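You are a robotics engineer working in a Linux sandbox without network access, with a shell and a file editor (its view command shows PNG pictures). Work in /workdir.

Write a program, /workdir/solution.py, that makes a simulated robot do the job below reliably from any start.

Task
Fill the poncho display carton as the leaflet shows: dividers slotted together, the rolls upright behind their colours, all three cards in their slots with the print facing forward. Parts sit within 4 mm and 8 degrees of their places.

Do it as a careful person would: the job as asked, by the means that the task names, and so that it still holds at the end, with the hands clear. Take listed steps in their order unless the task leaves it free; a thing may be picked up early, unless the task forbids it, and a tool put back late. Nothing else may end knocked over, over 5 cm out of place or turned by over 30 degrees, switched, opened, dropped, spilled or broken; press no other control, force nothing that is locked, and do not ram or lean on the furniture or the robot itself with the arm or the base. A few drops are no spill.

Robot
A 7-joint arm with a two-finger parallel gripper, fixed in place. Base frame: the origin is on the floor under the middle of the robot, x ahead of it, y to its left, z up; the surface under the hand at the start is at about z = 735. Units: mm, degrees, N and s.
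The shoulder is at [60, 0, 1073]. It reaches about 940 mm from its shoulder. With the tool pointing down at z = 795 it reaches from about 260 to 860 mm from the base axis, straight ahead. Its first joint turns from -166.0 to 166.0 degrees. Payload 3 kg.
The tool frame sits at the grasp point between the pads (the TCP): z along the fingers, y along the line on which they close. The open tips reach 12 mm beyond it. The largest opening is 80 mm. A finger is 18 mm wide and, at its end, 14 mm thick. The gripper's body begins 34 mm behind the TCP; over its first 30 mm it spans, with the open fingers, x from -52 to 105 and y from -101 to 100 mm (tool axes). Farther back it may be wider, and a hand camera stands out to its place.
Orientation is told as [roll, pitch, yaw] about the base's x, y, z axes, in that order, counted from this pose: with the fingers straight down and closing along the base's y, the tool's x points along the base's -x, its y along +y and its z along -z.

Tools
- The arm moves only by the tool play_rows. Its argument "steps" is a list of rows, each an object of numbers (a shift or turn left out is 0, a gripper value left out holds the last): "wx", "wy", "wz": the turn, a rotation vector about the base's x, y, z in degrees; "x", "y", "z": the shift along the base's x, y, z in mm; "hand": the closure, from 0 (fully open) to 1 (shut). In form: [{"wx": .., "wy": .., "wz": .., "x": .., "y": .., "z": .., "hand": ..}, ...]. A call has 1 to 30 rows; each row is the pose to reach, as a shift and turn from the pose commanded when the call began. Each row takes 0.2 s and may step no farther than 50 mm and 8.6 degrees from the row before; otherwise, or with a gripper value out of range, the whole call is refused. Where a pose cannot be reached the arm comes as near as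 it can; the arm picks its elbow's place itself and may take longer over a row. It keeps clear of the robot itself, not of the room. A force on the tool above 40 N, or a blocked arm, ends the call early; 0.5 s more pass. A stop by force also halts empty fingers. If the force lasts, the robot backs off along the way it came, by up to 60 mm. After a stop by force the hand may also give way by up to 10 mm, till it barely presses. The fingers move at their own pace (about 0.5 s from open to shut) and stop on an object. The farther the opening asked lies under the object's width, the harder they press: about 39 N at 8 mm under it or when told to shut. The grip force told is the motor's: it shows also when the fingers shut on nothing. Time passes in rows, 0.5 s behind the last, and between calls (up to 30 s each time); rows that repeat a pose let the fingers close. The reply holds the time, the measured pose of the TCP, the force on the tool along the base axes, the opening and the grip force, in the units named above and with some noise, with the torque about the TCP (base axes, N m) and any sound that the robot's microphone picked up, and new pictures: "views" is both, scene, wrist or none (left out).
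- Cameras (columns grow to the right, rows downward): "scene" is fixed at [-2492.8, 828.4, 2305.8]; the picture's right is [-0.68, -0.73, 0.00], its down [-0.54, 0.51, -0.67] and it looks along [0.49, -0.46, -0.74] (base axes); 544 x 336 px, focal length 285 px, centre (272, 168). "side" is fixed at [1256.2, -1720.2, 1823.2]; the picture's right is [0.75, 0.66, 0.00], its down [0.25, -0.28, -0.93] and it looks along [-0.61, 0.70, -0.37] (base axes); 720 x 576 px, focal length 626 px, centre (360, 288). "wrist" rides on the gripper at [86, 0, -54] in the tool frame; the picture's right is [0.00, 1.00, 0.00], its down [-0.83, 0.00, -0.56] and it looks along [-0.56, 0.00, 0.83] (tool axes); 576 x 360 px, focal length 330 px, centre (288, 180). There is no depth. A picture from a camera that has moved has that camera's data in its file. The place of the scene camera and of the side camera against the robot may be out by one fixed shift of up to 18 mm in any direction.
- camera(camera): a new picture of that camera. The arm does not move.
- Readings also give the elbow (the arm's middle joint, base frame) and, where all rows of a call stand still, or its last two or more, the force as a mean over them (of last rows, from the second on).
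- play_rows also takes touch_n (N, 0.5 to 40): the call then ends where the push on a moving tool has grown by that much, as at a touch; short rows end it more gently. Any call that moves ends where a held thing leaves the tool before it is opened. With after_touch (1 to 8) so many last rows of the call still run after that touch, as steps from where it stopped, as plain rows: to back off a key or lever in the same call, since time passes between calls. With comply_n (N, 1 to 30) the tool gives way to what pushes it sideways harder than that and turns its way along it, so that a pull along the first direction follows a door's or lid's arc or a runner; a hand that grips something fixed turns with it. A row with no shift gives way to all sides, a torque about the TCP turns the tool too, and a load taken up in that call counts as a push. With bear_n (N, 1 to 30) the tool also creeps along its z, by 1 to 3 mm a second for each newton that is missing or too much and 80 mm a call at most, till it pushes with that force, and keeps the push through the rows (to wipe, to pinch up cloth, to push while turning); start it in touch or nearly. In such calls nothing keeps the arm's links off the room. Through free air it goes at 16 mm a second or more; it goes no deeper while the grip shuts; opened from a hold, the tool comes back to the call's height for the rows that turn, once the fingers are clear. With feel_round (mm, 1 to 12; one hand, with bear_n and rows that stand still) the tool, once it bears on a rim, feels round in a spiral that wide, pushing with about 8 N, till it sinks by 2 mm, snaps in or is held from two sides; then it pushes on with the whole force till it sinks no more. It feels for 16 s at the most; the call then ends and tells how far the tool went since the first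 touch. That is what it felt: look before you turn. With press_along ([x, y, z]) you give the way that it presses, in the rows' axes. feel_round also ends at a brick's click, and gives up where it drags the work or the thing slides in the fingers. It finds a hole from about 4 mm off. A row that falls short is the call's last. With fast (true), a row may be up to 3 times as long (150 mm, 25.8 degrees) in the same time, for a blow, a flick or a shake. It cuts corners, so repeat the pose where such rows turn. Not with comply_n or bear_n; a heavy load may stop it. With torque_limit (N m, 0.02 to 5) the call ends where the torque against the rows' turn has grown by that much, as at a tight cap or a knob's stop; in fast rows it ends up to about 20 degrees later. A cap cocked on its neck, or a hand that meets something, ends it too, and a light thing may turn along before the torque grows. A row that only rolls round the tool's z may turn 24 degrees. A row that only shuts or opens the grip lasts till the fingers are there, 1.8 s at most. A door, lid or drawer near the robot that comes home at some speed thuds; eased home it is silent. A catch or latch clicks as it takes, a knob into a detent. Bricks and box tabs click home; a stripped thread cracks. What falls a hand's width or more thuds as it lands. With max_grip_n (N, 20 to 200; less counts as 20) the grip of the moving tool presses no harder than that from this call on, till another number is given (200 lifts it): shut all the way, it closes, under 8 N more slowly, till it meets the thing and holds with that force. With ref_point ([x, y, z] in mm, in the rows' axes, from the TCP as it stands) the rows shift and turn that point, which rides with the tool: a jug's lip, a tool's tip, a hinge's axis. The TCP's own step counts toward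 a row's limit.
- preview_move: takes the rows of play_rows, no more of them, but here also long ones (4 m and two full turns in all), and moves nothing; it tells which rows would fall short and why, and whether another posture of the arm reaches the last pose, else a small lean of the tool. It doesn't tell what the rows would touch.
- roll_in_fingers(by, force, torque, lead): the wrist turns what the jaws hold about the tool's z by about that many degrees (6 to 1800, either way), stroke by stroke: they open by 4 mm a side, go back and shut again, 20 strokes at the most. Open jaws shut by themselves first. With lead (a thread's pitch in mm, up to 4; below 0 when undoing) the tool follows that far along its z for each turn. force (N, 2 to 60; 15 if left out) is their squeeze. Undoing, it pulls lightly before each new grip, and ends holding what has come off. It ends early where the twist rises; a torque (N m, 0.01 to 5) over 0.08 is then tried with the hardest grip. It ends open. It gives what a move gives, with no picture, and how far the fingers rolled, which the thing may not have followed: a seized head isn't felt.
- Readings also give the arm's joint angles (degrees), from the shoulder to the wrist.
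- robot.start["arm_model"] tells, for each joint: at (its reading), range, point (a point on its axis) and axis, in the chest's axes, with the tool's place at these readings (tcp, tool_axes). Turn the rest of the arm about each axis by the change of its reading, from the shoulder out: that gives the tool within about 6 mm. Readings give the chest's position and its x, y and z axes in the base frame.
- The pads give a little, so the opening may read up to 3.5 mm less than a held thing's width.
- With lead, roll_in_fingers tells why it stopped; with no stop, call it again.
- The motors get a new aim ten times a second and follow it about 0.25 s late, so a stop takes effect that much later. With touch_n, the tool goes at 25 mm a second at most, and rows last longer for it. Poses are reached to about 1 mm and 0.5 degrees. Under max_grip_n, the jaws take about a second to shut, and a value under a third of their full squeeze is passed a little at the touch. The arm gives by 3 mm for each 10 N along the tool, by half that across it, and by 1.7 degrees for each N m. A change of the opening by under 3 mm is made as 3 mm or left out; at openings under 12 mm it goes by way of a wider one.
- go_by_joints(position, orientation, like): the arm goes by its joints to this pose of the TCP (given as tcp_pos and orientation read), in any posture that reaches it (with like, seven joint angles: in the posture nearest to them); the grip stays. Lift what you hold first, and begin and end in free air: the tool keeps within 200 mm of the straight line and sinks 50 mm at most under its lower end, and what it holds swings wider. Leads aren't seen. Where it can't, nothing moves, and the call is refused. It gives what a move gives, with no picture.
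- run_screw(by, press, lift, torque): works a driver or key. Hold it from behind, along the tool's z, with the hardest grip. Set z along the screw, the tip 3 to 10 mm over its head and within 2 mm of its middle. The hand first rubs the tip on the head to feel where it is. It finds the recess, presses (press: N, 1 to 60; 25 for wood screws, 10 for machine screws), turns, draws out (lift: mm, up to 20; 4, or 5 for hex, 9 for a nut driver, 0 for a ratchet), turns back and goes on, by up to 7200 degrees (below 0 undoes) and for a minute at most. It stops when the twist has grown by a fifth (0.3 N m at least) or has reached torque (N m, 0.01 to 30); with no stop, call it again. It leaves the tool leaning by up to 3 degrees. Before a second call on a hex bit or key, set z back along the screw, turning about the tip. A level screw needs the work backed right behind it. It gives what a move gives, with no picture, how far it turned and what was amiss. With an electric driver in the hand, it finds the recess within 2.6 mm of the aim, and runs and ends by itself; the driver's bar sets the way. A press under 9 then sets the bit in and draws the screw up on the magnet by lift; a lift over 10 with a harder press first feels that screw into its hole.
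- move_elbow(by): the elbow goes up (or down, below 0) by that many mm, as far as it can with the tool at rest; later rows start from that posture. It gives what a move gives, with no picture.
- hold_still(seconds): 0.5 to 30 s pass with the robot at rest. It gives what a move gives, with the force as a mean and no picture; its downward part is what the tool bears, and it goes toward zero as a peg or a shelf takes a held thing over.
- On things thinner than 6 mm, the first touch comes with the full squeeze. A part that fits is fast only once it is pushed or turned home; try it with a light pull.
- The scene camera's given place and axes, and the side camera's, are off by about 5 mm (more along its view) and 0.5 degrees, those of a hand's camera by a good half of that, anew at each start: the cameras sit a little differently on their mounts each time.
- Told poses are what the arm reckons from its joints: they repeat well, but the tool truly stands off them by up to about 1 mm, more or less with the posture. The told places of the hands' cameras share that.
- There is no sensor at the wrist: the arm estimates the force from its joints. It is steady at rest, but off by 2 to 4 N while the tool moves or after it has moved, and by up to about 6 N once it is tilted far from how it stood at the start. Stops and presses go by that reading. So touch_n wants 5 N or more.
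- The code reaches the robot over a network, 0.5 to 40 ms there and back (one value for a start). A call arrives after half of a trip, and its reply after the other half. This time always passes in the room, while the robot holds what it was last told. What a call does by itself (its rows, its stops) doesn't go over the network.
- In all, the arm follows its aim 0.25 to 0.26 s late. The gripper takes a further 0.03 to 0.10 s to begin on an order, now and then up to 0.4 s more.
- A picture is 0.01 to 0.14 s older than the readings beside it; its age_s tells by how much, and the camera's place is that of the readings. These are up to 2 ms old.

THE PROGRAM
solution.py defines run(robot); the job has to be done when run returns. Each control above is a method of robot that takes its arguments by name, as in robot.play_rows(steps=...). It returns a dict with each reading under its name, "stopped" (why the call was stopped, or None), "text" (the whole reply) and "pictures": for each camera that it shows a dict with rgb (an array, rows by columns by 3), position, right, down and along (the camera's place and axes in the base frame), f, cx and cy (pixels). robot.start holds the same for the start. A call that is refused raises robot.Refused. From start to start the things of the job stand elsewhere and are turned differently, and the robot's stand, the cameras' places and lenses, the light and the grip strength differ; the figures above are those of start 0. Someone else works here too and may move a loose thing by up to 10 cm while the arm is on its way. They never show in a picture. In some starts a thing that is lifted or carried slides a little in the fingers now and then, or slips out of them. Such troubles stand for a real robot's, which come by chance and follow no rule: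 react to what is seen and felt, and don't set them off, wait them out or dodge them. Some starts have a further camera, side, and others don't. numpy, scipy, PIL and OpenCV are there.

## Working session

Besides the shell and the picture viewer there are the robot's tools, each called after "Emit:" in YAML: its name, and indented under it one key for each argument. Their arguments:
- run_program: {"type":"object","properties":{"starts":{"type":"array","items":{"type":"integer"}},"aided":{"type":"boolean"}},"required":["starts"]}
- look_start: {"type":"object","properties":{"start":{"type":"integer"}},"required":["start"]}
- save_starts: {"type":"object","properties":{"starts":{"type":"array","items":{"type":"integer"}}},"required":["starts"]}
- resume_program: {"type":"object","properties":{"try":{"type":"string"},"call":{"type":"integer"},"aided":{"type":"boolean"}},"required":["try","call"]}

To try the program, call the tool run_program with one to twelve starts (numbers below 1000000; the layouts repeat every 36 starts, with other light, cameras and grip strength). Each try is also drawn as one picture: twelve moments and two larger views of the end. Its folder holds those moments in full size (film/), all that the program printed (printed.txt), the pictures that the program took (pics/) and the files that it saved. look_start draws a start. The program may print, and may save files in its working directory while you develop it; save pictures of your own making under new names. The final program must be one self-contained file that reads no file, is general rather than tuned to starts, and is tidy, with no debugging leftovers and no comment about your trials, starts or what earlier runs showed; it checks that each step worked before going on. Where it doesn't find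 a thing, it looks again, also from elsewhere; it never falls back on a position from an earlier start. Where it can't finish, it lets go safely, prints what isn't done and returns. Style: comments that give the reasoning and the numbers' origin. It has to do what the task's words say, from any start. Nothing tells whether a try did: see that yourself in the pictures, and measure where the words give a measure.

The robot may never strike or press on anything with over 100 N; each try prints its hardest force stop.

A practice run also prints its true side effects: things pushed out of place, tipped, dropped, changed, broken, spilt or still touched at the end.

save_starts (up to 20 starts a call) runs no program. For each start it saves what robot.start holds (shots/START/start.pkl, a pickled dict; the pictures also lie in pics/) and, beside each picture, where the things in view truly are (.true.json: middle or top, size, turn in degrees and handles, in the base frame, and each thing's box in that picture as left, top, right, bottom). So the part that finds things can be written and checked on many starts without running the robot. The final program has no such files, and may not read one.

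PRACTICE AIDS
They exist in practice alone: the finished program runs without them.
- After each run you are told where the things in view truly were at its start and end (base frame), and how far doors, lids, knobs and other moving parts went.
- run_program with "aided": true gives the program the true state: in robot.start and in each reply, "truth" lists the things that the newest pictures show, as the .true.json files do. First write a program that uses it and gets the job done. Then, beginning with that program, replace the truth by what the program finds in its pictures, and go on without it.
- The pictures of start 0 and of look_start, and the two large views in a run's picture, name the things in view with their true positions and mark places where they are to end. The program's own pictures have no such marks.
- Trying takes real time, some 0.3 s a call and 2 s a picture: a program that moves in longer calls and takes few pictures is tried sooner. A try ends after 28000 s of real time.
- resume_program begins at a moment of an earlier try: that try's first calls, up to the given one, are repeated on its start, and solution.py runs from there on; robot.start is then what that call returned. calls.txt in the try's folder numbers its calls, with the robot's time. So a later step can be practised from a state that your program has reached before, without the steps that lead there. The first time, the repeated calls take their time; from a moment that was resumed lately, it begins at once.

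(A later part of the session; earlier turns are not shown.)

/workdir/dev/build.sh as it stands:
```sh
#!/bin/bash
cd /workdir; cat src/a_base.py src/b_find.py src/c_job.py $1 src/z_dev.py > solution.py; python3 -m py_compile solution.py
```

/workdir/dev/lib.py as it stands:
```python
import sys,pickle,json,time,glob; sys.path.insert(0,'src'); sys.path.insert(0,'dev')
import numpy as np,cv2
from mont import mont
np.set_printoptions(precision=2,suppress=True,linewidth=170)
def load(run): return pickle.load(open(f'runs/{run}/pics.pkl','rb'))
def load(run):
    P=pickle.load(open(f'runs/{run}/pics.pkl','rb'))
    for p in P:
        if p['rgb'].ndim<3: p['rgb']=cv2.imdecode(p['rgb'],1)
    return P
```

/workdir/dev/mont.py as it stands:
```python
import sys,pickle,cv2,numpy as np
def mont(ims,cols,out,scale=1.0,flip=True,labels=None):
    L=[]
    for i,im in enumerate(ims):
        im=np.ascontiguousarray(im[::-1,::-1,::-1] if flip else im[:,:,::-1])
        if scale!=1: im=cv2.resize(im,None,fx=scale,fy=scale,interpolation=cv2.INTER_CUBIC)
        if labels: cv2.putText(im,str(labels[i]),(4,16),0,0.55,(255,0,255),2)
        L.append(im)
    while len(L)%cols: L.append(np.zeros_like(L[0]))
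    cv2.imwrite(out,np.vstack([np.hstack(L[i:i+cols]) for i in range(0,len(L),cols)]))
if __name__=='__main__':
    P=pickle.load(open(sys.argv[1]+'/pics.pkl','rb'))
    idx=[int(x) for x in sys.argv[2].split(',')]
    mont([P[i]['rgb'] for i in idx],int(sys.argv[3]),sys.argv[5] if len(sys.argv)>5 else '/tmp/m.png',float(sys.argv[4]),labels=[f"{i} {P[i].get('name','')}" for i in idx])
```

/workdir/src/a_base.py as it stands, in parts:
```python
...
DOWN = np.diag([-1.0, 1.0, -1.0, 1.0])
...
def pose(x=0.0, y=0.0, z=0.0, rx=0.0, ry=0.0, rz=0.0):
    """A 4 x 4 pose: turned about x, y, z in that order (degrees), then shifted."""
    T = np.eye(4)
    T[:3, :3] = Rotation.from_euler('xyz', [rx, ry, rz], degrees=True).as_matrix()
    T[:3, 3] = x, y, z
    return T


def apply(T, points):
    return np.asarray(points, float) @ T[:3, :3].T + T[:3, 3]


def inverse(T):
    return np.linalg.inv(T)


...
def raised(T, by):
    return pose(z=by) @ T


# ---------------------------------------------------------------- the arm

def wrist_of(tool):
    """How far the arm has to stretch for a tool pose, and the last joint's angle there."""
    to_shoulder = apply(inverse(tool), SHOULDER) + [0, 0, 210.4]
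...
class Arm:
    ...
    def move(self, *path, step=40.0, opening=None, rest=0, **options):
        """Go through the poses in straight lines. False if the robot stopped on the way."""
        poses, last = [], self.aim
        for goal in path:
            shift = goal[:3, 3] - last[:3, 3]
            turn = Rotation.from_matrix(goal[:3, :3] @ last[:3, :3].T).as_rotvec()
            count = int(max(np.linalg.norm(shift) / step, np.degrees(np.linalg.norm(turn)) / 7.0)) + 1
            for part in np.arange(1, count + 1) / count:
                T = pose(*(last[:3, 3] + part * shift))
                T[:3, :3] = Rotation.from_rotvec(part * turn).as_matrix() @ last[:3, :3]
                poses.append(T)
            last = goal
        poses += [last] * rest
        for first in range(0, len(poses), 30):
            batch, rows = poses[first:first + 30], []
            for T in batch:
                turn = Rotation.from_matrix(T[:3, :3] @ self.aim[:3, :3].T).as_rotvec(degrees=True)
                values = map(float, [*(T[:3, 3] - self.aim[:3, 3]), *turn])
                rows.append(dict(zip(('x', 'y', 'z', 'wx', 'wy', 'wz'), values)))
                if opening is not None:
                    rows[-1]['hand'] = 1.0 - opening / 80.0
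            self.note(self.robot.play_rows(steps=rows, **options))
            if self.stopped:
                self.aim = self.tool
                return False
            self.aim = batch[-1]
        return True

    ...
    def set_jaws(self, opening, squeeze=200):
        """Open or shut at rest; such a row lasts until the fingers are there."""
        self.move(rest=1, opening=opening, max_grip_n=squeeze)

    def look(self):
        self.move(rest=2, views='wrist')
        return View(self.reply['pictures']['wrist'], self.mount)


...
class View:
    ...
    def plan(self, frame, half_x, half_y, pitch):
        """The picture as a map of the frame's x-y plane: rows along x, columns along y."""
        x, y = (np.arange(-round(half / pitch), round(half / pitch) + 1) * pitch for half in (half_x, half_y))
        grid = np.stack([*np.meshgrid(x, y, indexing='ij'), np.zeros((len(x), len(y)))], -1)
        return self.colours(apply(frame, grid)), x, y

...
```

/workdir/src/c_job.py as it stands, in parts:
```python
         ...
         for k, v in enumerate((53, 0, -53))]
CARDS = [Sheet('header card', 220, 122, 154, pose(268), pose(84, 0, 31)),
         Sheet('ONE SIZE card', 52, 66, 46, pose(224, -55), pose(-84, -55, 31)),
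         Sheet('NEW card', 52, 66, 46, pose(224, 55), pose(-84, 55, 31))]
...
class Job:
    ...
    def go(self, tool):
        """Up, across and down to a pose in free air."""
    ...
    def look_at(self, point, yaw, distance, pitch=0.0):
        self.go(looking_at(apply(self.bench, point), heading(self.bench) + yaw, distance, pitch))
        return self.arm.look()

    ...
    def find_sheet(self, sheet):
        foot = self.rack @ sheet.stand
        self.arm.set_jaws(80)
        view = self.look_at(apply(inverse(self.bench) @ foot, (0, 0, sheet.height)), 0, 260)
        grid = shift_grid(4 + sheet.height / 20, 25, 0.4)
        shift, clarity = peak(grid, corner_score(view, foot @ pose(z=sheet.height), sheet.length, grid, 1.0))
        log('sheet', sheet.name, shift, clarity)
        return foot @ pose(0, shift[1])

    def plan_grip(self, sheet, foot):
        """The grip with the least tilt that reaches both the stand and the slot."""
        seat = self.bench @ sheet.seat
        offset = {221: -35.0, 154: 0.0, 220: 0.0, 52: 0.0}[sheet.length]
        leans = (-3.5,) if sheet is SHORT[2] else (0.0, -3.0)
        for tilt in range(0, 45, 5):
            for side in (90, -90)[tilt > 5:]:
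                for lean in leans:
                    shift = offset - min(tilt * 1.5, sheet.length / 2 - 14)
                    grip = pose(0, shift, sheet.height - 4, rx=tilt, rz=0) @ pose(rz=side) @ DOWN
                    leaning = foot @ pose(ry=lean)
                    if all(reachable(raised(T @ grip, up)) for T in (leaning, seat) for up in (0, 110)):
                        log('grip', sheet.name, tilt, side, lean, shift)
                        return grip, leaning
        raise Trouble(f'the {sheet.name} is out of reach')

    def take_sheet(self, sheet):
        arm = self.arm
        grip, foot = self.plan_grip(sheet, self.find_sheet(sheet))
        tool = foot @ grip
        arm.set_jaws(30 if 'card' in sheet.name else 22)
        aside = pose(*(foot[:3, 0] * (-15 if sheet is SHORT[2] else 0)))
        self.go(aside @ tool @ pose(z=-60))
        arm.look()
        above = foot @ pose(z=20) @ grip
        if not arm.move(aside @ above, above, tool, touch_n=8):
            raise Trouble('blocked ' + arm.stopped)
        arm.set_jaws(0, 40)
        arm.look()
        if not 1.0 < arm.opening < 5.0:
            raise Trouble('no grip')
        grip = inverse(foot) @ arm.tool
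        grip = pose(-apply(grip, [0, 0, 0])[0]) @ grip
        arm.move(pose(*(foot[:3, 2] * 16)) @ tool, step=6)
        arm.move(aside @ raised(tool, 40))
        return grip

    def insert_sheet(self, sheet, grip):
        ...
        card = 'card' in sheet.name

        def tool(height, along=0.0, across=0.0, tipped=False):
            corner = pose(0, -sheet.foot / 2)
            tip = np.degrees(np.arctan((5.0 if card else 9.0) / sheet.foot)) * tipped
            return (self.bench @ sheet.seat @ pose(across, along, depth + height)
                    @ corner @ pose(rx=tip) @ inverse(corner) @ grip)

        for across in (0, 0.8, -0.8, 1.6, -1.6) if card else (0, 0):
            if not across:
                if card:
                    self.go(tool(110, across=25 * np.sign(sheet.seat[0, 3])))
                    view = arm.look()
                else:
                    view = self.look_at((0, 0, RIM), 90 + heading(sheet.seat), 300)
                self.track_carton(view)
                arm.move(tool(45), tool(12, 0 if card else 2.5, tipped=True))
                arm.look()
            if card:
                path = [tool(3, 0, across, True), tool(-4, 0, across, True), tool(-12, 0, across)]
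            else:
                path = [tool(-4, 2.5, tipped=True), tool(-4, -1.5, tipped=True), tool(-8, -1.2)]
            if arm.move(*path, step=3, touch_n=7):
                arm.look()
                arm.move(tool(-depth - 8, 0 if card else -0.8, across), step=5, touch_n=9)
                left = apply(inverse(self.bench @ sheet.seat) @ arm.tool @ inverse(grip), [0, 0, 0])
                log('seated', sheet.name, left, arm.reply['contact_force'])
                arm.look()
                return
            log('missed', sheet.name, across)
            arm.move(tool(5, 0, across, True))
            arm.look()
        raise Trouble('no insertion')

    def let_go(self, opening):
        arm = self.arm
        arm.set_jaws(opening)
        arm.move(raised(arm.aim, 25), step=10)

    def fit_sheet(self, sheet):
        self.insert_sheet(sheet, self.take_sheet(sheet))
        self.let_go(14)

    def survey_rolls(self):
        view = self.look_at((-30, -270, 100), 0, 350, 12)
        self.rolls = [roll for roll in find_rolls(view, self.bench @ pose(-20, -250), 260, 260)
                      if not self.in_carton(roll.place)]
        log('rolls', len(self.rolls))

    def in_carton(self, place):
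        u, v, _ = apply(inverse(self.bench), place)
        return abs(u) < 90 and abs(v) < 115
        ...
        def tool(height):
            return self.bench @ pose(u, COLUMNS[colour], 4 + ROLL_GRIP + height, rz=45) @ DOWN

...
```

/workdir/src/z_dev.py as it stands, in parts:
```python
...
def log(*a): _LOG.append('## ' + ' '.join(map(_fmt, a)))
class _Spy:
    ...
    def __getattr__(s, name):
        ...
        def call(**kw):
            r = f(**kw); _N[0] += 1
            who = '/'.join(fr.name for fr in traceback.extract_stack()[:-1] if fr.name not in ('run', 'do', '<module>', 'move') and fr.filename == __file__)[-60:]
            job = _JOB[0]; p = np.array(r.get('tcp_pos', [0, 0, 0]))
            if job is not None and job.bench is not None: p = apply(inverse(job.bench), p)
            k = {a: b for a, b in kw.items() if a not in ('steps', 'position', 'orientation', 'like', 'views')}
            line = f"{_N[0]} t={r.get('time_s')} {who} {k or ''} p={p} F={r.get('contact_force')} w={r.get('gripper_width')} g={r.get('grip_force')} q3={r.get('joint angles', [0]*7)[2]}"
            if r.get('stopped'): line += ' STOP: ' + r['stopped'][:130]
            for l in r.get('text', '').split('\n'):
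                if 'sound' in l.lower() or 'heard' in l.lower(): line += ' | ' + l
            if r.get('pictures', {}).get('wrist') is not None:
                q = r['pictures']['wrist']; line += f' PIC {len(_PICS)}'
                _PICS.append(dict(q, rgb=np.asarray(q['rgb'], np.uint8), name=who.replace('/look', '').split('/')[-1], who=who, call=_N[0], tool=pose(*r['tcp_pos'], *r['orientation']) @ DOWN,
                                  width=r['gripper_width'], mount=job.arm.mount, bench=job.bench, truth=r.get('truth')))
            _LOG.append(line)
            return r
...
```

View /tmp/m.png

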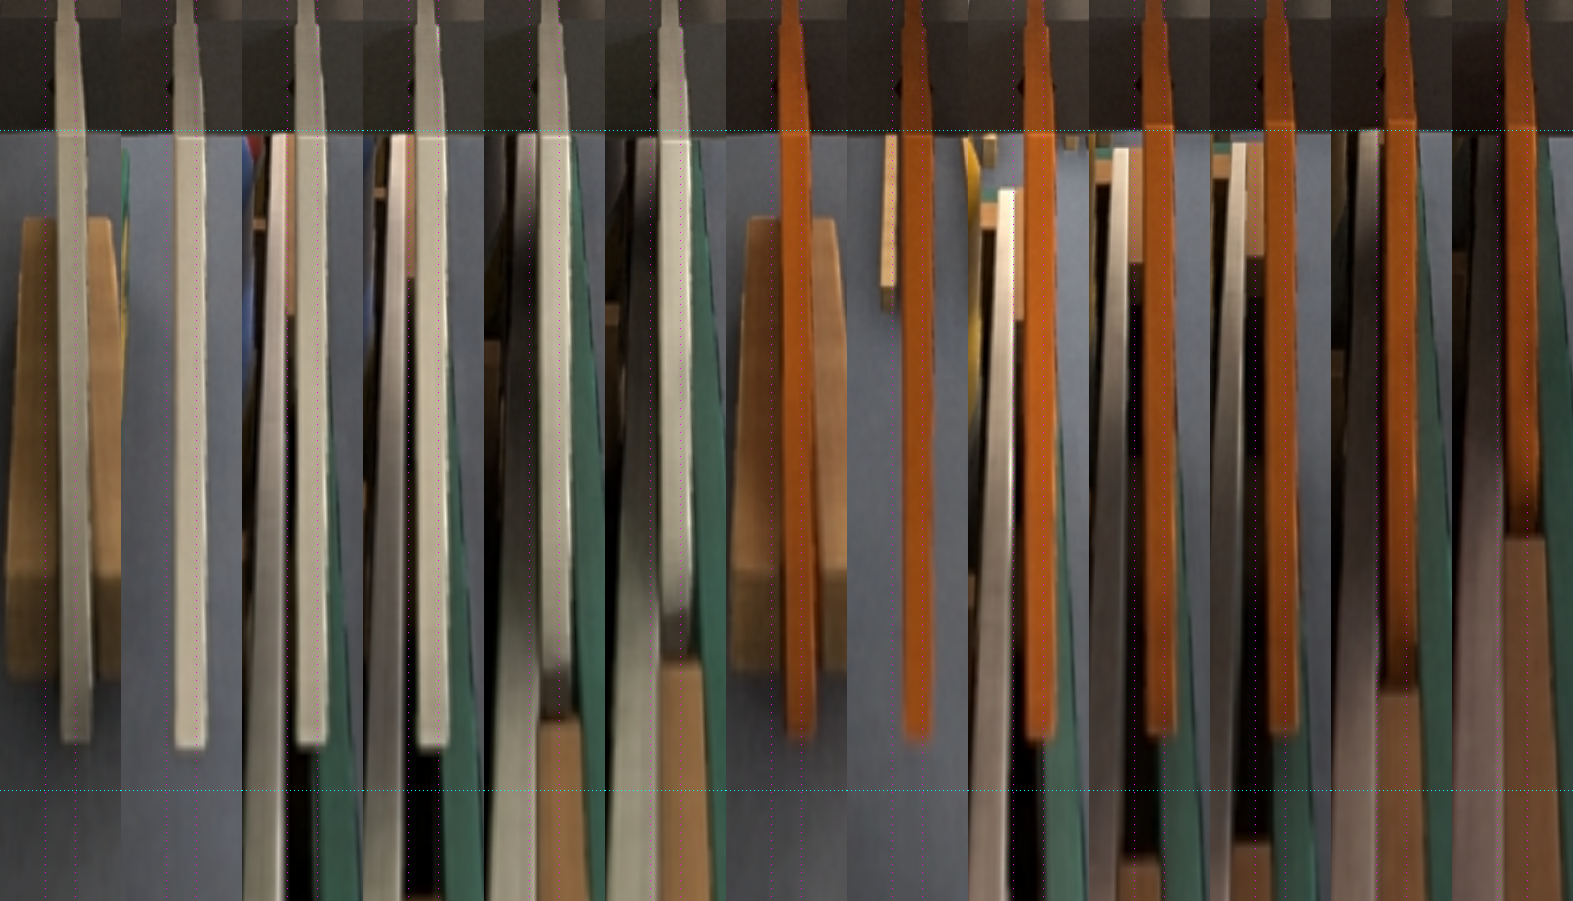

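```bash
cd /workdir; python3 - <<'EOF'
s=open('src/a_base.py').read()
s=s.replace('''            if self.stopped:
                self.aim = self.tool
                return False
            self.aim = batch[-1]
''','''            if self.stopped:
                self.aim = nearest_on_path([self.aim] + batch, self.tool)
                return False
            self.aim = batch[-1]
''')
s=s.replace('''            shift = goal[:3, 3] - last[:3, 3]
            turn = Rotation.from_matrix(goal[:3, :3] @ last[:3, :3].T).as_rotvec()
            count = int(max(np.linalg.norm(shift) / step, np.degrees(np.linalg.norm(turn)) / 7.0)) + 1
            for part in np.arange(1, count + 1) / count:
                T = pose(*(last[:3, 3] + part * shift))
                T[:3, :3] = Rotation.from_rotvec(part * turn).as_matrix() @ last[:3, :3]
                poses.append(T)
''','''            shift, turn = difference(last, goal)
            count = int(max(np.linalg.norm(shift) / step, np.linalg.norm(turn) / 7.0)) + 1
            poses += [between(last, goal, part) for part in np.arange(1, count + 1) / count]
''')
s=s.replace('''                turn = Rotation.from_matrix(T[:3, :3] @ self.aim[:3, :3].T).as_rotvec(degrees=True)
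                values = map(float, [*(T[:3, 3] - self.aim[:3, 3]), *turn])
''','''                values = np.concatenate(difference(self.aim, T)).tolist()
''')
s=s.replace('''

# ---------------------------------------------------------------- the arm
''','''

def difference(start, goal):
    """The shift and the rotation vector (degrees) from one pose to another."""
    return goal[:3, 3] - start[:3, 3], Rotation.from_matrix(goal[:3, :3] @ start[:3, :3].T).as_rotvec(degrees=True)


def between(start, goal, part):
    shift, turn = difference(start, goal)
    T = pose(*(start[:3, 3] + part * shift))
    T[:3, :3] = Rotation.from_rotvec(part * turn, degrees=True).as_matrix() @ start[:3, :3]
    return T


def nearest_on_path(path, T):
    options = []
    for start, goal in zip(path, path[1:]):
        way = goal[:3, 3] - start[:3, 3]
        options.append(between(start, goal, np.clip(way @ (T - start)[:3, 3] / (way @ way + 1e-9), 0, 1)))
    return min(options, key=lambda option: np.linalg.norm((option - T)[:3, 3]))


# ---------------------------------------------------------------- the arm
''')
open('src/a_base.py','w').write(s)

s=open('src/b_find.py').read()
s+='''

def held_offset(view, top):
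    """How far a held sheet's top edge lies beside the frame's y axis, seen between the dark pads."""
    colours, x, _ = view.plan(top, 4, 6, 0.1)
    level = np.nan_to_num(colours.max(2)).mean(1)
    weight = np.maximum(level - (level.max() + np.median(level)) / 2, 0) + 1e-9
    return x @ weight / weight.sum()
'''
open('src/b_find.py','w').write(s)

s=open('src/c_job.py').read()
s=s.replace("pose(84, 0, 31)","pose(84, 0, 33)").replace("-55, 31)","-55, 33)").replace(" 55, 31)"," 55, 33)")
s=s.replace("offset = {221: -35.0, 154: 0.0, 220: 0.0, 52: 0.0}[sheet.length]","offset = {221: -35.0, 154: 0.0, 220: -40.0, 52: -2 * np.sign(sheet.seat[1, 3])}[sheet.length]")
s=s.replace("grip = pose(0, shift, sheet.height - 4, rx=tilt, rz=0)","grip = pose(0, shift, sheet.height - (4 if sheet.length > 100 else -1), rx=tilt, rz=0)")
s=s.replace('''        grip = inverse(foot) @ arm.tool
        grip = pose(-apply(grip, [0, 0, 0])[0]) @ grip
        arm.move(pose(*(foot[:3, 2] * 16)) @ tool, step=6)
        arm.move(aside @ raised(tool, 40))
        return grip
''','''        shift, turn = difference(grip, inverse(foot) @ arm.tool)
        grip = pose(0, *(grip[1:3, 3] + shift[1:]), rx=turn[0]) @ pose(*-grip[:3, 3]) @ grip
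        arm.move(pose(*(foot[:3, 2] * 16)) @ tool, step=6)
        arm.move(aside @ raised(tool, 40))
        view = arm.look()
        offset = held_offset(view, arm.tool @ inverse(grip) @ pose(0, grip[1, 3], sheet.height))
        log('held', offset)
        return pose(-offset) @ grip
''')
s=s.replace('''                arm.move(tool(-depth - 8, 0 if card else -0.8, across), step=5, touch_n=9)
''','''                arm.move(tool(-depth + (7 if sheet.length < 100 else -8), 0 if card else -0.8, across / 2), step=5, touch_n=9)
''')
s=s.replace("for across in (0, 0.8, -0.8, 1.6, -1.6) if card","for across in (0, 0.6, -0.6, 1.2, -1.2, 1.8, -1.8) if card")
s=s.replace('''        self.let_go(14)

''','''        self.let_go(14)
        if sheet.length < 100:
            top = self.bench @ sheet.seat @ pose(z=sheet.height + 12) @ DOWN
            self.arm.set_jaws(0, 20)
            self.go(raised(top, 20))
            self.arm.move(raised(top, -5), step=3, touch_n=6)
            log('pressed', (self.arm.tool - top)[2, 3])
            self.arm.move(raised(top, 20))

''')
s=s.replace('''        self.arm.set_jaws(80)
        self.look_at((90, 230, 40), 90, 230)
        self.look_at((60, 275, 20), 0, 250, 15)
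''','')
open('src/c_job.py','w').write(s)
s=open('src/z_dev.py').read()
s=s.replace("line += ' STOP: ' + r['stopped'][:130]","line += ' STOP: ' + (r['stopped'][:17] + ' touch' if 'as much as was asked' in r['stopped'] else r['stopped'][:200])")
open('src/z_dev.py','w').write(s)
EOF
dev/build.sh
```

```text
(no output)
```

Emit:
run_program:
  starts: [1,2,3,4,5,6]
  aided: true

```text
start 1: the program ran to its end; ended at 117 s after 76 calls; force stops 0; side effects: poncho long1 is still touched; picture: runs/012_start1/film.png
truly, at the start (base frame, mm): long divider middle [95.0, 555.0, 774.0], turned -45.0 degrees; long divider middle [126.0, 585.0, 774.0], turned -45.0 degrees; short divider middle [156.0, 616.0, 774.0], turned -45.0 degrees; short divider middle [187.0, 646.0, 774.0], turned -45.0 degrees; short divider middle [217.0, 677.0, 774.0], turned -45.0 degrees; yellow poncho roll middle [549.0, 119.0, 796.0], turned -36.0 degrees; yellow poncho roll middle [607.0, 293.0, 796.0], turned -51.0 degrees; yellow poncho roll middle [433.0, 235.0, 796.0], turned -70.0 degrees; red poncho roll middle [613.0, 161.0, 796.0], turned 86.0 degrees; red poncho roll middle [665.0, 351.0, 796.0], turned -50.0 degrees; red poncho roll middle [491.0, 293.0, 796.0], turned -69.0 degrees; blue poncho roll middle [665.0, 235.0, 796.0], turned -34.0 degrees; blue poncho roll middle [491.0, 177.0, 796.0], turned -53.0 degrees; blue poncho roll middle [549.0, 351.0, 796.0], turned -68.0 degrees; green poncho roll middle [740.0, 286.0, 796.0], turned -80.0 degrees; green poncho roll middle [549.0, 235.0, 796.0], turned -52.0 degrees
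truly, at the end (base frame, mm): long divider middle [423.0, 488.0, 778.0], turned -44.0 degrees; long divider middle [389.0, 452.0, 846.0], turned -45.0 degrees; short divider middle [156.0, 616.0, 774.0], turned -45.0 degrees; short divider middle [187.0, 646.0, 774.0], turned -45.0 degrees; short divider middle [217.0, 677.0, 774.0], turned -45.0 degrees; yellow poncho roll middle [549.0, 119.0, 796.0], turned -36.0 degrees; yellow poncho roll middle [607.0, 293.0, 796.0], turned -51.0 degrees; yellow poncho roll middle [433.0, 235.0, 796.0], turned -70.0 degrees; red poncho roll middle [613.0, 161.0, 796.0], turned 86.0 degrees; red poncho roll middle [665.0, 351.0, 796.0], turned -50.0 degrees; red poncho roll middle [491.0, 293.0, 796.0], turned -69.0 degrees; blue poncho roll middle [665.0, 235.0, 796.0], turned -34.0 degrees; blue poncho roll middle [491.0, 177.0, 796.0], turned -53.0 degrees; blue poncho roll middle [549.0, 351.0, 796.0], turned -68.0 degrees; green poncho roll middle [740.0, 286.0, 796.0], turned -80.0 degrees; green poncho roll middle [549.0, 235.0, 796.0], turned -52.0 degrees
(sheet)
    ~~~~~~~~~~~~~~^^^^^^^
  File "solution.py", line 567, in fit_sheet
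    self.insert_sheet(sheet, self.take_sheet(sheet))
    ~~~~~~~~~~~~~~~~~^^^^^^^^^^^^^^^^^^^^^^^^^^^^^^^
  File "solution.py", line 559, in insert_sheet
    raise Trouble('no insertion')
<run_path>.Trouble: no insertion

start 2: the program ran to its end; ended at 122 s after 78 calls; force stops 0; side effects: poncho long1 is still touched; picture: runs/012_start2/film.png
truly, at the start (base frame, mm): long divider middle [131.0, 590.0, 774.0], turned -45.0 degrees; long divider middle [161.0, 621.0, 774.0], turned -45.0 degrees; short divider middle [192.0, 651.0, 774.0], turned -45.0 degrees; short divider middle [222.0, 682.0, 774.0], turned -45.0 degrees; short divider middle [252.0, 712.0, 774.0], turned -45.0 degrees; yellow poncho roll middle [584.0, 154.0, 796.0], turned -36.0 degrees; yellow poncho roll middle [642.0, 328.0, 796.0], turned -51.0 degrees; yellow poncho roll middle [468.0, 270.0, 796.0], turned -70.0 degrees; red poncho roll middle [642.0, 212.0, 796.0], turned -35.0 degrees; red poncho roll middle [700.0, 386.0, 796.0], turned -50.0 degrees; red poncho roll middle [526.0, 328.0, 796.0], turned -69.0 degrees; blue poncho roll middle [700.0, 270.0, 796.0], turned -34.0 degrees; blue poncho roll middle [526.0, 212.0, 796.0], turned -53.0 degrees; blue poncho roll middle [584.0, 386.0, 796.0], turned -68.0 degrees; green poncho roll middle [745.0, 327.0, 796.0], turned -38.0 degrees; green poncho roll middle [584.0, 270.0, 796.0], turned -52.0 degrees
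truly, at the end (base frame, mm): long divider middle [455.0, 523.0, 778.0], turned -45.0 degrees; long divider middle [424.0, 487.0, 845.0], turned -45.0 degrees; short divider middle [192.0, 651.0, 774.0], turned -45.0 degrees; short divider middle [222.0, 682.0, 774.0], turned -45.0 degrees; short divider middle [252.0, 712.0, 774.0], turned -45.0 degrees; yellow poncho roll middle [584.0, 154.0, 796.0], turned -36.0 degrees; yellow poncho roll middle [642.0, 328.0, 796.0], turned -51.0 degrees; yellow poncho roll middle [468.0, 270.0, 796.0], turned -70.0 degrees; red poncho roll middle [642.0, 212.0, 796.0], turned -35.0 degrees; red poncho roll middle [700.0, 386.0, 796.0], turned -50.0 degrees; red poncho roll middle [526.0, 328.0, 796.0], turned -69.0 degrees; blue poncho roll middle [700.0, 270.0, 796.0], turned -34.0 degrees; blue poncho roll middle [526.0, 212.0, 796.0], turned -53.0 degrees; blue poncho roll middle [584.0, 386.0, 796.0], turned -68.0 degrees; green poncho roll middle [745.0, 327.0, 796.0], turned -38.0 degrees; green poncho roll middle [584.0, 270.0, 796.0], turned -52.0 degrees
(sheet)
    ~~~~~~~~~~~~~~^^^^^^^
  File "solution.py", line 567, in fit_sheet
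    self.insert_sheet(sheet, self.take_sheet(sheet))
    ~~~~~~~~~~~~~~~~~^^^^^^^^^^^^^^^^^^^^^^^^^^^^^^^
  File "solution.py", line 559, in insert_sheet
    raise Trouble('no insertion')
<run_path>.Trouble: no insertion

start 3: the program ran to its end; ended at 83 s after 52 calls; force stops 0; side effects: poncho long0 is still touched; picture: runs/012_start3/film.png
truly, at the start (base frame, mm): long divider middle [131.0, 590.0, 774.0], turned -45.0 degrees; long divider middle [161.0, 621.0, 774.0], turned -45.0 degrees; short divider middle [192.0, 651.0, 774.0], turned -45.0 degrees; short divider middle [222.0, 682.0, 774.0], turned -45.0 degrees; short divider middle [252.0, 712.0, 774.0], turned -45.0 degrees; yellow poncho roll middle [589.0, 163.0, 796.0], turned -40.0 degrees; yellow poncho roll middle [652.0, 321.0, 796.0], turned -15.0 degrees; yellow poncho roll middle [468.0, 270.0, 796.0], turned -70.0 degrees; red poncho roll middle [642.0, 212.0, 796.0], turned -35.0 degrees; red poncho roll middle [700.0, 386.0, 796.0], turned -50.0 degrees; red poncho roll middle [526.0, 328.0, 796.0], turned -69.0 degrees; blue poncho roll middle [700.0, 270.0, 796.0], turned -34.0 degrees; blue poncho roll middle [526.0, 212.0, 796.0], turned -53.0 degrees; blue poncho roll middle [576.0, 397.0, 796.0], turned 99.0 degrees; green poncho roll middle [758.0, 328.0, 796.0], turned -33.0 degrees; green poncho roll middle [584.0, 270.0, 796.0], turned -52.0 degrees
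truly, at the end (base frame, mm): long divider middle [457.0, 521.0, 840.0], turned -45.0 degrees; long divider middle [161.0, 621.0, 774.0], turned -45.0 degrees; short divider middle [192.0, 651.0, 774.0], turned -45.0 degrees; short divider middle [222.0, 682.0, 774.0], turned -45.0 degrees; short divider middle [252.0, 712.0, 774.0], turned -45.0 degrees; yellow poncho roll middle [589.0, 163.0, 796.0], turned -40.0 degrees; yellow poncho roll middle [652.0, 321.0, 796.0], turned -15.0 degrees; yellow poncho roll middle [468.0, 270.0, 796.0], turned -70.0 degrees; red poncho roll middle [642.0, 212.0, 796.0], turned -35.0 degrees; red poncho roll middle [700.0, 386.0, 796.0], turned -50.0 degrees; red poncho roll middle [526.0, 328.0, 796.0], turned -69.0 degrees; blue poncho roll middle [700.0, 270.0, 796.0], turned -34.0 degrees; blue poncho roll middle [526.0, 212.0, 796.0], turned -53.0 degrees; blue poncho roll middle [576.0, 397.0, 796.0], turned 99.0 degrees; green poncho roll middle [758.0, 328.0, 796.0], turned -33.0 degrees; green poncho roll middle [584.0, 270.0, 796.0], turned -52.0 degrees
(sheet)
    ~~~~~~~~~~~~~~^^^^^^^
  File "solution.py", line 567, in fit_sheet
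    self.insert_sheet(sheet, self.take_sheet(sheet))
    ~~~~~~~~~~~~~~~~~^^^^^^^^^^^^^^^^^^^^^^^^^^^^^^^
  File "solution.py", line 559, in insert_sheet
    raise Trouble('no insertion')
<run_path>.Trouble: no insertion

start 4: the program ran to its end; ended at 536 s after 370 calls; force stops 0; side effects: poncho header is still touched; picture: runs/012_start4/film.png
truly, at the start (base frame, mm): long divider middle [166.0, 555.0, 774.0], turned -45.0 degrees; long divider middle [197.0, 585.0, 774.0], turned -45.0 degrees; short divider middle [227.0, 616.0, 774.0], turned -45.0 degrees; short divider middle [257.0, 646.0, 774.0], turned -45.0 degrees; short divider middle [288.0, 677.0, 774.0], turned -45.0 degrees; yellow poncho roll middle [619.0, 119.0, 796.0], turned -36.0 degrees; yellow poncho roll middle [677.0, 293.0, 796.0], turned -51.0 degrees; yellow poncho roll middle [503.0, 235.0, 796.0], turned -70.0 degrees; red poncho roll middle [693.0, 178.0, 796.0], turned -67.0 degrees; red poncho roll middle [729.0, 339.0, 796.0], turned 9.0 degrees; red poncho roll middle [561.0, 293.0, 796.0], turned -69.0 degrees; blue poncho roll middle [735.0, 235.0, 796.0], turned -34.0 degrees; blue poncho roll middle [561.0, 177.0, 796.0], turned -53.0 degrees; blue poncho roll middle [619.0, 351.0, 796.0], turned -68.0 degrees; green poncho roll middle [793.0, 293.0, 796.0], turned -33.0 degrees; green poncho roll middle [619.0, 235.0, 796.0], turned -52.0 degrees
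truly, at the end (base frame, mm): long divider middle [491.0, 486.0, 778.0], turned -45.0 degrees; long divider middle [453.0, 449.0, 778.0], turned -45.0 degrees; short divider middle [435.0, 506.0, 778.0], turned -136.0 degrees; short divider middle [472.0, 468.0, 778.0], turned -136.0 degrees; short divider middle [510.0, 430.0, 778.0], turned -135.0 degrees; yellow poncho roll middle [417.0, 525.0, 800.0], turned -36.0 degrees; yellow poncho roll middle [378.0, 487.0, 800.0], turned -51.0 degrees; yellow poncho roll middle [453.0, 562.0, 800.0], turned -70.0 degrees; red poncho roll middle [454.0, 487.0, 800.0], turned -67.0 degrees; red poncho roll middle [416.0, 450.0, 800.0], turned 9.0 degrees; red poncho roll middle [492.0, 525.0, 800.0], turned -70.0 degrees; blue poncho roll middle [453.0, 412.0, 800.0], turned -34.0 degrees; blue poncho roll middle [529.0, 487.0, 800.0], turned -53.0 degrees; blue poncho roll middle [491.0, 450.0, 800.0], turned -68.0 degrees; green poncho roll middle [491.0, 375.0, 800.0], turned -33.0 degrees; green poncho roll middle [566.0, 449.0, 800.0], turned -52.0 degrees
          ~~~~~~~~~~~~~~~^^^^^^^
  File "solution.py", line 510, in take_sheet
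    raise Trouble('blocked ' + arm.stopped)
<run_path>.Trouble: blocked stopped in row 3: the force on the tool changed by as much as was asked; the commanded pose now lies on the row's line, as far along as the tool got

start 5: the program ran to its end; ended at 539 s after 362 calls; force stops 0; side effects: poncho header is still touched; picture: runs/012_start5/film.png
truly, at the start (base frame, mm): long divider middle [166.0, 555.0, 774.0], turned -45.0 degrees; long divider middle [197.0, 585.0, 774.0], turned -45.0 degrees; short divider middle [227.0, 616.0, 774.0], turned -45.0 degrees; short divider middle [257.0, 646.0, 774.0], turned -45.0 degrees; short divider middle [288.0, 677.0, 774.0], turned -45.0 degrees; yellow poncho roll middle [619.0, 119.0, 796.0], turned -36.0 degrees; yellow poncho roll middle [677.0, 293.0, 796.0], turned -51.0 degrees; yellow poncho roll middle [484.0, 244.0, 796.0], turned -151.0 degrees; red poncho roll middle [677.0, 177.0, 796.0], turned -35.0 degrees; red poncho roll middle [735.0, 351.0, 796.0], turned -50.0 degrees; red poncho roll middle [561.0, 293.0, 796.0], turned -69.0 degrees; blue poncho roll middle [735.0, 235.0, 796.0], turned -34.0 degrees; blue poncho roll middle [571.0, 182.0, 796.0], turned 123.0 degrees; blue poncho roll middle [619.0, 351.0, 796.0], turned -68.0 degrees; green poncho roll middle [793.0, 293.0, 796.0], turned -33.0 degrees; green poncho roll middle [619.0, 235.0, 796.0], turned -52.0 degrees
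truly, at the end (base frame, mm): long divider middle [488.0, 487.0, 778.0], turned -45.0 degrees; long divider middle [451.0, 450.0, 778.0], turned -45.0 degrees; short divider middle [432.0, 506.0, 778.0], turned -135.0 degrees; short divider middle [470.0, 468.0, 778.0], turned -135.0 degrees; short divider middle [506.0, 431.0, 778.0], turned -135.0 degrees; yellow poncho roll middle [414.0, 524.0, 800.0], turned -36.0 degrees; yellow poncho roll middle [678.0, 293.0, 796.0], turned -54.0 degrees; yellow poncho roll middle [451.0, 562.0, 800.0], turned -151.0 degrees; red poncho roll middle [451.0, 486.0, 800.0], turned -35.0 degrees; red poncho roll middle [414.0, 450.0, 800.0], turned -50.0 degrees; red poncho roll middle [489.0, 524.0, 800.0], turned -69.0 degrees; blue poncho roll middle [452.0, 411.0, 800.0], turned -34.0 degrees; blue poncho roll middle [526.0, 487.0, 800.0], turned 124.0 degrees; blue poncho roll middle [488.0, 449.0, 800.0], turned -68.0 degrees; green poncho roll middle [488.0, 374.0, 800.0], turned -33.0 degrees; green poncho roll middle [564.0, 449.0, 800.0], turned -52.0 degrees
          ~~~~~~~~~~~~~~~^^^^^^^
  File "solution.py", line 510, in take_sheet
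    raise Trouble('blocked ' + arm.stopped)
<run_path>.Trouble: blocked stopped in row 3: the force on the tool changed by as much as was asked; the commanded pose now lies on the row's line, as far along as the tool got

start 6: the program ran to its end; ended at 651 s after 457 calls; force stops 0; side effects: poncho new is still touched; picture: runs/012_start6/film.png
truly, at the start (base frame, mm): long divider middle [60.0, 520.0, 774.0], turned -45.0 degrees; long divider middle [91.0, 550.0, 774.0], turned -45.0 degrees; short divider middle [121.0, 581.0, 774.0], turned -45.0 degrees; short divider middle [151.0, 611.0, 774.0], turned -45.0 degrees; short divider middle [182.0, 641.0, 774.0], turned -45.0 degrees; yellow poncho roll middle [513.0, 83.0, 796.0], turned -36.0 degrees; yellow poncho roll middle [571.0, 257.0, 796.0], turned -51.0 degrees; yellow poncho roll middle [386.0, 205.0, 796.0], turned -39.0 degrees; red poncho roll middle [571.0, 141.0, 796.0], turned -35.0 degrees; red poncho roll middle [629.0, 315.0, 796.0], turned -50.0 degrees; red poncho roll middle [455.0, 257.0, 796.0], turned -69.0 degrees; blue poncho roll middle [629.0, 199.0, 796.0], turned -34.0 degrees; blue poncho roll middle [455.0, 141.0, 796.0], turned -53.0 degrees; blue poncho roll middle [513.0, 315.0, 796.0], turned -68.0 degrees; green poncho roll middle [687.0, 257.0, 796.0], turned -33.0 degrees; green poncho roll middle [513.0, 199.0, 796.0], turned -52.0 degrees
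truly, at the end (base frame, mm): long divider middle [382.0, 449.0, 778.0], turned -45.0 degrees; long divider middle [345.0, 412.0, 778.0], turned -45.0 degrees; short divider middle [327.0, 468.0, 778.0], turned -135.0 degrees; short divider middle [364.0, 430.0, 778.0], turned -135.0 degrees; short divider middle [401.0, 393.0, 778.0], turned -135.0 degrees; yellow poncho roll middle [307.0, 488.0, 800.0], turned -35.0 degrees; yellow poncho roll middle [270.0, 451.0, 800.0], turned -51.0 degrees; yellow poncho roll middle [345.0, 525.0, 800.0], turned -39.0 degrees; red poncho roll middle [344.0, 451.0, 800.0], turned -35.0 degrees; red poncho roll middle [307.0, 413.0, 800.0], turned -50.0 degrees; red poncho roll middle [382.0, 487.0, 800.0], turned -69.0 degrees; blue poncho roll middle [345.0, 377.0, 800.0], turned -32.0 degrees; blue poncho roll middle [419.0, 449.0, 800.0], turned -53.0 degrees; blue poncho roll middle [381.0, 412.0, 800.0], turned -68.0 degrees; green poncho roll middle [383.0, 338.0, 800.0], turned -35.0 degrees; green poncho roll middle [456.0, 412.0, 800.0], turned -52.0 degrees
(sheet)
    ~~~~~~~~~~~~~~^^^^^^^
  File "solution.py", line 567, in fit_sheet
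    self.insert_sheet(sheet, self.take_sheet(sheet))
    ~~~~~~~~~~~~~~~~~^^^^^^^^^^^^^^^^^^^^^^^^^^^^^^^
  File "solution.py", line 559, in insert_sheet
    raise Trouble('no insertion')
<run_path>.Trouble: no insertion
```

```bash
cd /workdir; cat > dev/inhand.py <<'EOF'
import sys; sys.path.insert(0,'dev')
from lib import *
exec(open('src/a_base.py').read())
# true pose of the held thing in the tool frame, for every picture with the jaws shut on something
for run in sys.argv[1:]:
    P=load(run); print('==',run)
    for i,p in enumerate(P):
        if not p.get('truth'): continue
        th=p['truth'] if isinstance(p['truth'],list) else p['truth'].get('things')
        if not (1<p['width']<5 or 40<p['width']<48): continue
        c=[(np.linalg.norm(apply(inverse(p['tool']),t['centre'])-[0,0,28]),t) for t in th]
        if not c: continue
        d,t=min(c,key=lambda a:a[0])
        if d<60 and (('roll' in t['name'])==(p['width']>10)): print(i,p['name'][:12],t['name'][:12],apply(inverse(p['tool']),t['centre']).round(0),'tilt',t['tilt'],end=' | ' if p['name']!='take_sheet' and p['name']!='take_roll' else ' |* ')
    print()
EOF
python3 dev/inhand.py 012_start1 012_start2 012_start3; for s in 1 2 3; do grep -E '##|STOP|sound' runs/012_start$s/log.txt | grep -v -E 'File|\^' | cut -c1-180; done
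```

```text
== 012_start1
12 take_sheet long divider [-35.   0.  24.] tilt 0 |* 13 take_sheet long divider [-36.   0.  24.] tilt 0 |* 14 insert_sheet long divider [-36.   1.  24.] tilt 0 | 15 insert_sheet long divider [-35.   0.  24.] tilt 2 | 16 insert_sheet long divider [-36.   1.  24.] tilt 1 | 17 insert_sheet long divider [-36.   1.  24.] tilt 0 | 20 take_sheet long divider [-36.   1.  24.] tilt 1 |* 21 take_sheet long divider [-36.  -0.  24.] tilt 0 |* 22 insert_sheet long divider [-36.   1.  25.] tilt 0 | 23 insert_sheet long divider [-36.  -0.  24.] tilt 2 | 24 insert_sheet long divider [-36.   1.  24.] tilt 1 | 25 insert_sheet long divider [-36.  -1.  24.] tilt 0 | 26 insert_sheet long divider [-36.   0.  25.] tilt 2 | 27 insert_sheet long divider [-36.   0.  25.] tilt 2 | 
== 012_start2
13 take_sheet long divider [-34.   1.  24.] tilt 1 |* 14 take_sheet long divider [-34.  -0.  24.] tilt 0 |* 15 insert_sheet long divider [-34.   0.  23.] tilt 0 | 16 insert_sheet long divider [-34.   1.  24.] tilt 2 | 17 insert_sheet long divider [-34.   0.  24.] tilt 0 | 18 insert_sheet long divider [-34.   1.  24.] tilt 0 | 21 take_sheet long divider [-34.   0.  25.] tilt 0 |* 22 take_sheet long divider [-35.  -0.  24.] tilt 0 |* 23 insert_sheet long divider [-35.   1.  24.] tilt 0 | 24 insert_sheet long divider [-35.   1.  24.] tilt 2 | 25 insert_sheet long divider [-35.   1.  25.] tilt 1 | 26 insert_sheet long divider [-34.   0.  25.] tilt 0 | 27 insert_sheet long divider [-35.   1.  25.] tilt 2 | 28 insert_sheet long divider [-34.   0.  25.] tilt 1 | 
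== 012_start3
13 take_sheet long divider [-33.   1.  23.] tilt 1 |* 14 take_sheet long divider [-33.   0.  24.] tilt 0 |* 15 insert_sheet long divider [-32.   1.  27.] tilt 4 | 16 insert_sheet long divider [-33.   1.  28.] tilt 2 | 17 insert_sheet long divider [-32.   1.  28.] tilt 3 | 18 insert_sheet long divider [-32.   1.  28.] tilt 5 | 19 insert_sheet long divider [-31.   1.  29.] tilt 3 | 20 insert_sheet long divider [-31.   1.  30.] tilt 4 | 
## cal 8 0.14 [-0.62 -2.37 -1.05] [400.46 469.6  745.97] 44.94
## rack [-0.28 -0.04  0.  ] 0.41
## rolls 12
## sheet long divider [-0.91  0.8   0.  ] 0.42
## grip long divider 0 90 0.00 -35.00
## held -3.13
## track 66 [-0.25  0.15] 0.00
42 t=71.5 fit_sheet/insert_sheet {'touch_n': 9} p=[ 29.24 -36.56  55.93] F=[1.1, 0.1, 1.9] w=2.4 g=29.9 q3=8.0 STOP: stopped in row 12 touch
## seated long divider [-0.33 -0.91  0.33] [1.1, 0.1, 1.9]
## sheet long divider [-0.89  0.14  0.  ] 0.43
## grip long divider 0 90 0.00 -35.00
## held -3.45
## track 66 [ 2.43 -1.33] -0.11
66 t=106.2 fit_sheet/insert_sheet {'touch_n': 7} p=[-22.9  -38.72 115.03] F=[-0.8, -2.2, -0.1] w=2.4 g=28.7 q3=11.0 STOP: stopped in row 10 touch
## missed long divider 0
## track 65 [ 0.29 -1.65] 0.50
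74 t=115.3 fit_sheet/insert_sheet {'touch_n': 7} p=[-23.3  -37.22 115.23] F=[0.1, -1.9, 3.6] w=2.4 g=28.8 q3=10.8 STOP: stopped in row 9: touch
## missed long divider 0
## Traceback (most recent call last):
## cal 8 0.19 [ 0.04  0.78 -0.71] [435.22 506.32 746.15] 45.04
## rack [0.07 0.49 0.  ] 0.47
## rolls 12
## sheet long divider [-0.92 -0.06  0.  ] 0.49
## grip long divider 0 90 0.00 -35.00
## held 0.47
## track 64 [-0.03  0.15] 0.02
44 t=76.6 fit_sheet/insert_sheet {'touch_n': 9} p=[ 26.84 -36.24  55.95] F=[-0.3, 1.0, 1.8] w=2.3 g=27.6 q3=3.3 STOP: stopped in row 12 touch
## seated long divider [ 0.91 -1.37  0.22] [-0.3, 1.0, 1.8]
## sheet long divider [-0.77 -0.04  0.  ] 0.46
## grip long divider 0 90 0.00 -35.00
## held -3.63
## track 64 [-0.18 -0.73] -0.04
68 t=111.3 fit_sheet/insert_sheet {'touch_n': 7} p=[-22.95 -38.52 115.45] F=[-0.5, 0.0, 0.1] w=2.3 g=26.5 q3=3.5 STOP: stopped in row 10 touch
## missed long divider 0
## track 64 [ 0.79 -1.52] 0.46
76 t=120.4 fit_sheet/insert_sheet {'touch_n': 7} p=[-21.77 -36.69 117.15] F=[0.7, 1.4, -1.2] w=2.3 g=27.2 q3=5.8 STOP: stopped in row 9: touch
## missed long divider 0
## Traceback (most recent call last):
## cal 8 0.28 [ 0.87 -1.58  7.75] [435.26 506.72 745.17] 44.77
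## rack [-0.76  0.38  0.  ] 0.35
## rolls 12
## sheet long divider [-1.16  0.21  0.  ] 0.34
## grip long divider 0 90 0.00 -35.00
## held 0.20
## track 63 [ 0.27 -0.02] 0.01
42 t=70.0 fit_sheet/insert_sheet {'touch_n': 7} p=[ 26.62 -38.1  114.63] F=[0.0, 1.3, 0.1] w=2.5 g=24.4 q3=4.6 STOP: stopped in row 10 touch
## missed long divider 0
## track 63 [-0.1  -0.24] -0.10
50 t=81.7 fit_sheet/insert_sheet {'touch_n': 7} p=[ 26.85 -35.76 109.93] F=[-1.1, 0.8, 0.8] w=2.5 g=24.1 q3=3.5 STOP: stopped in row 11 touch
## missed long divider 0
## Traceback (most recent call last):
```

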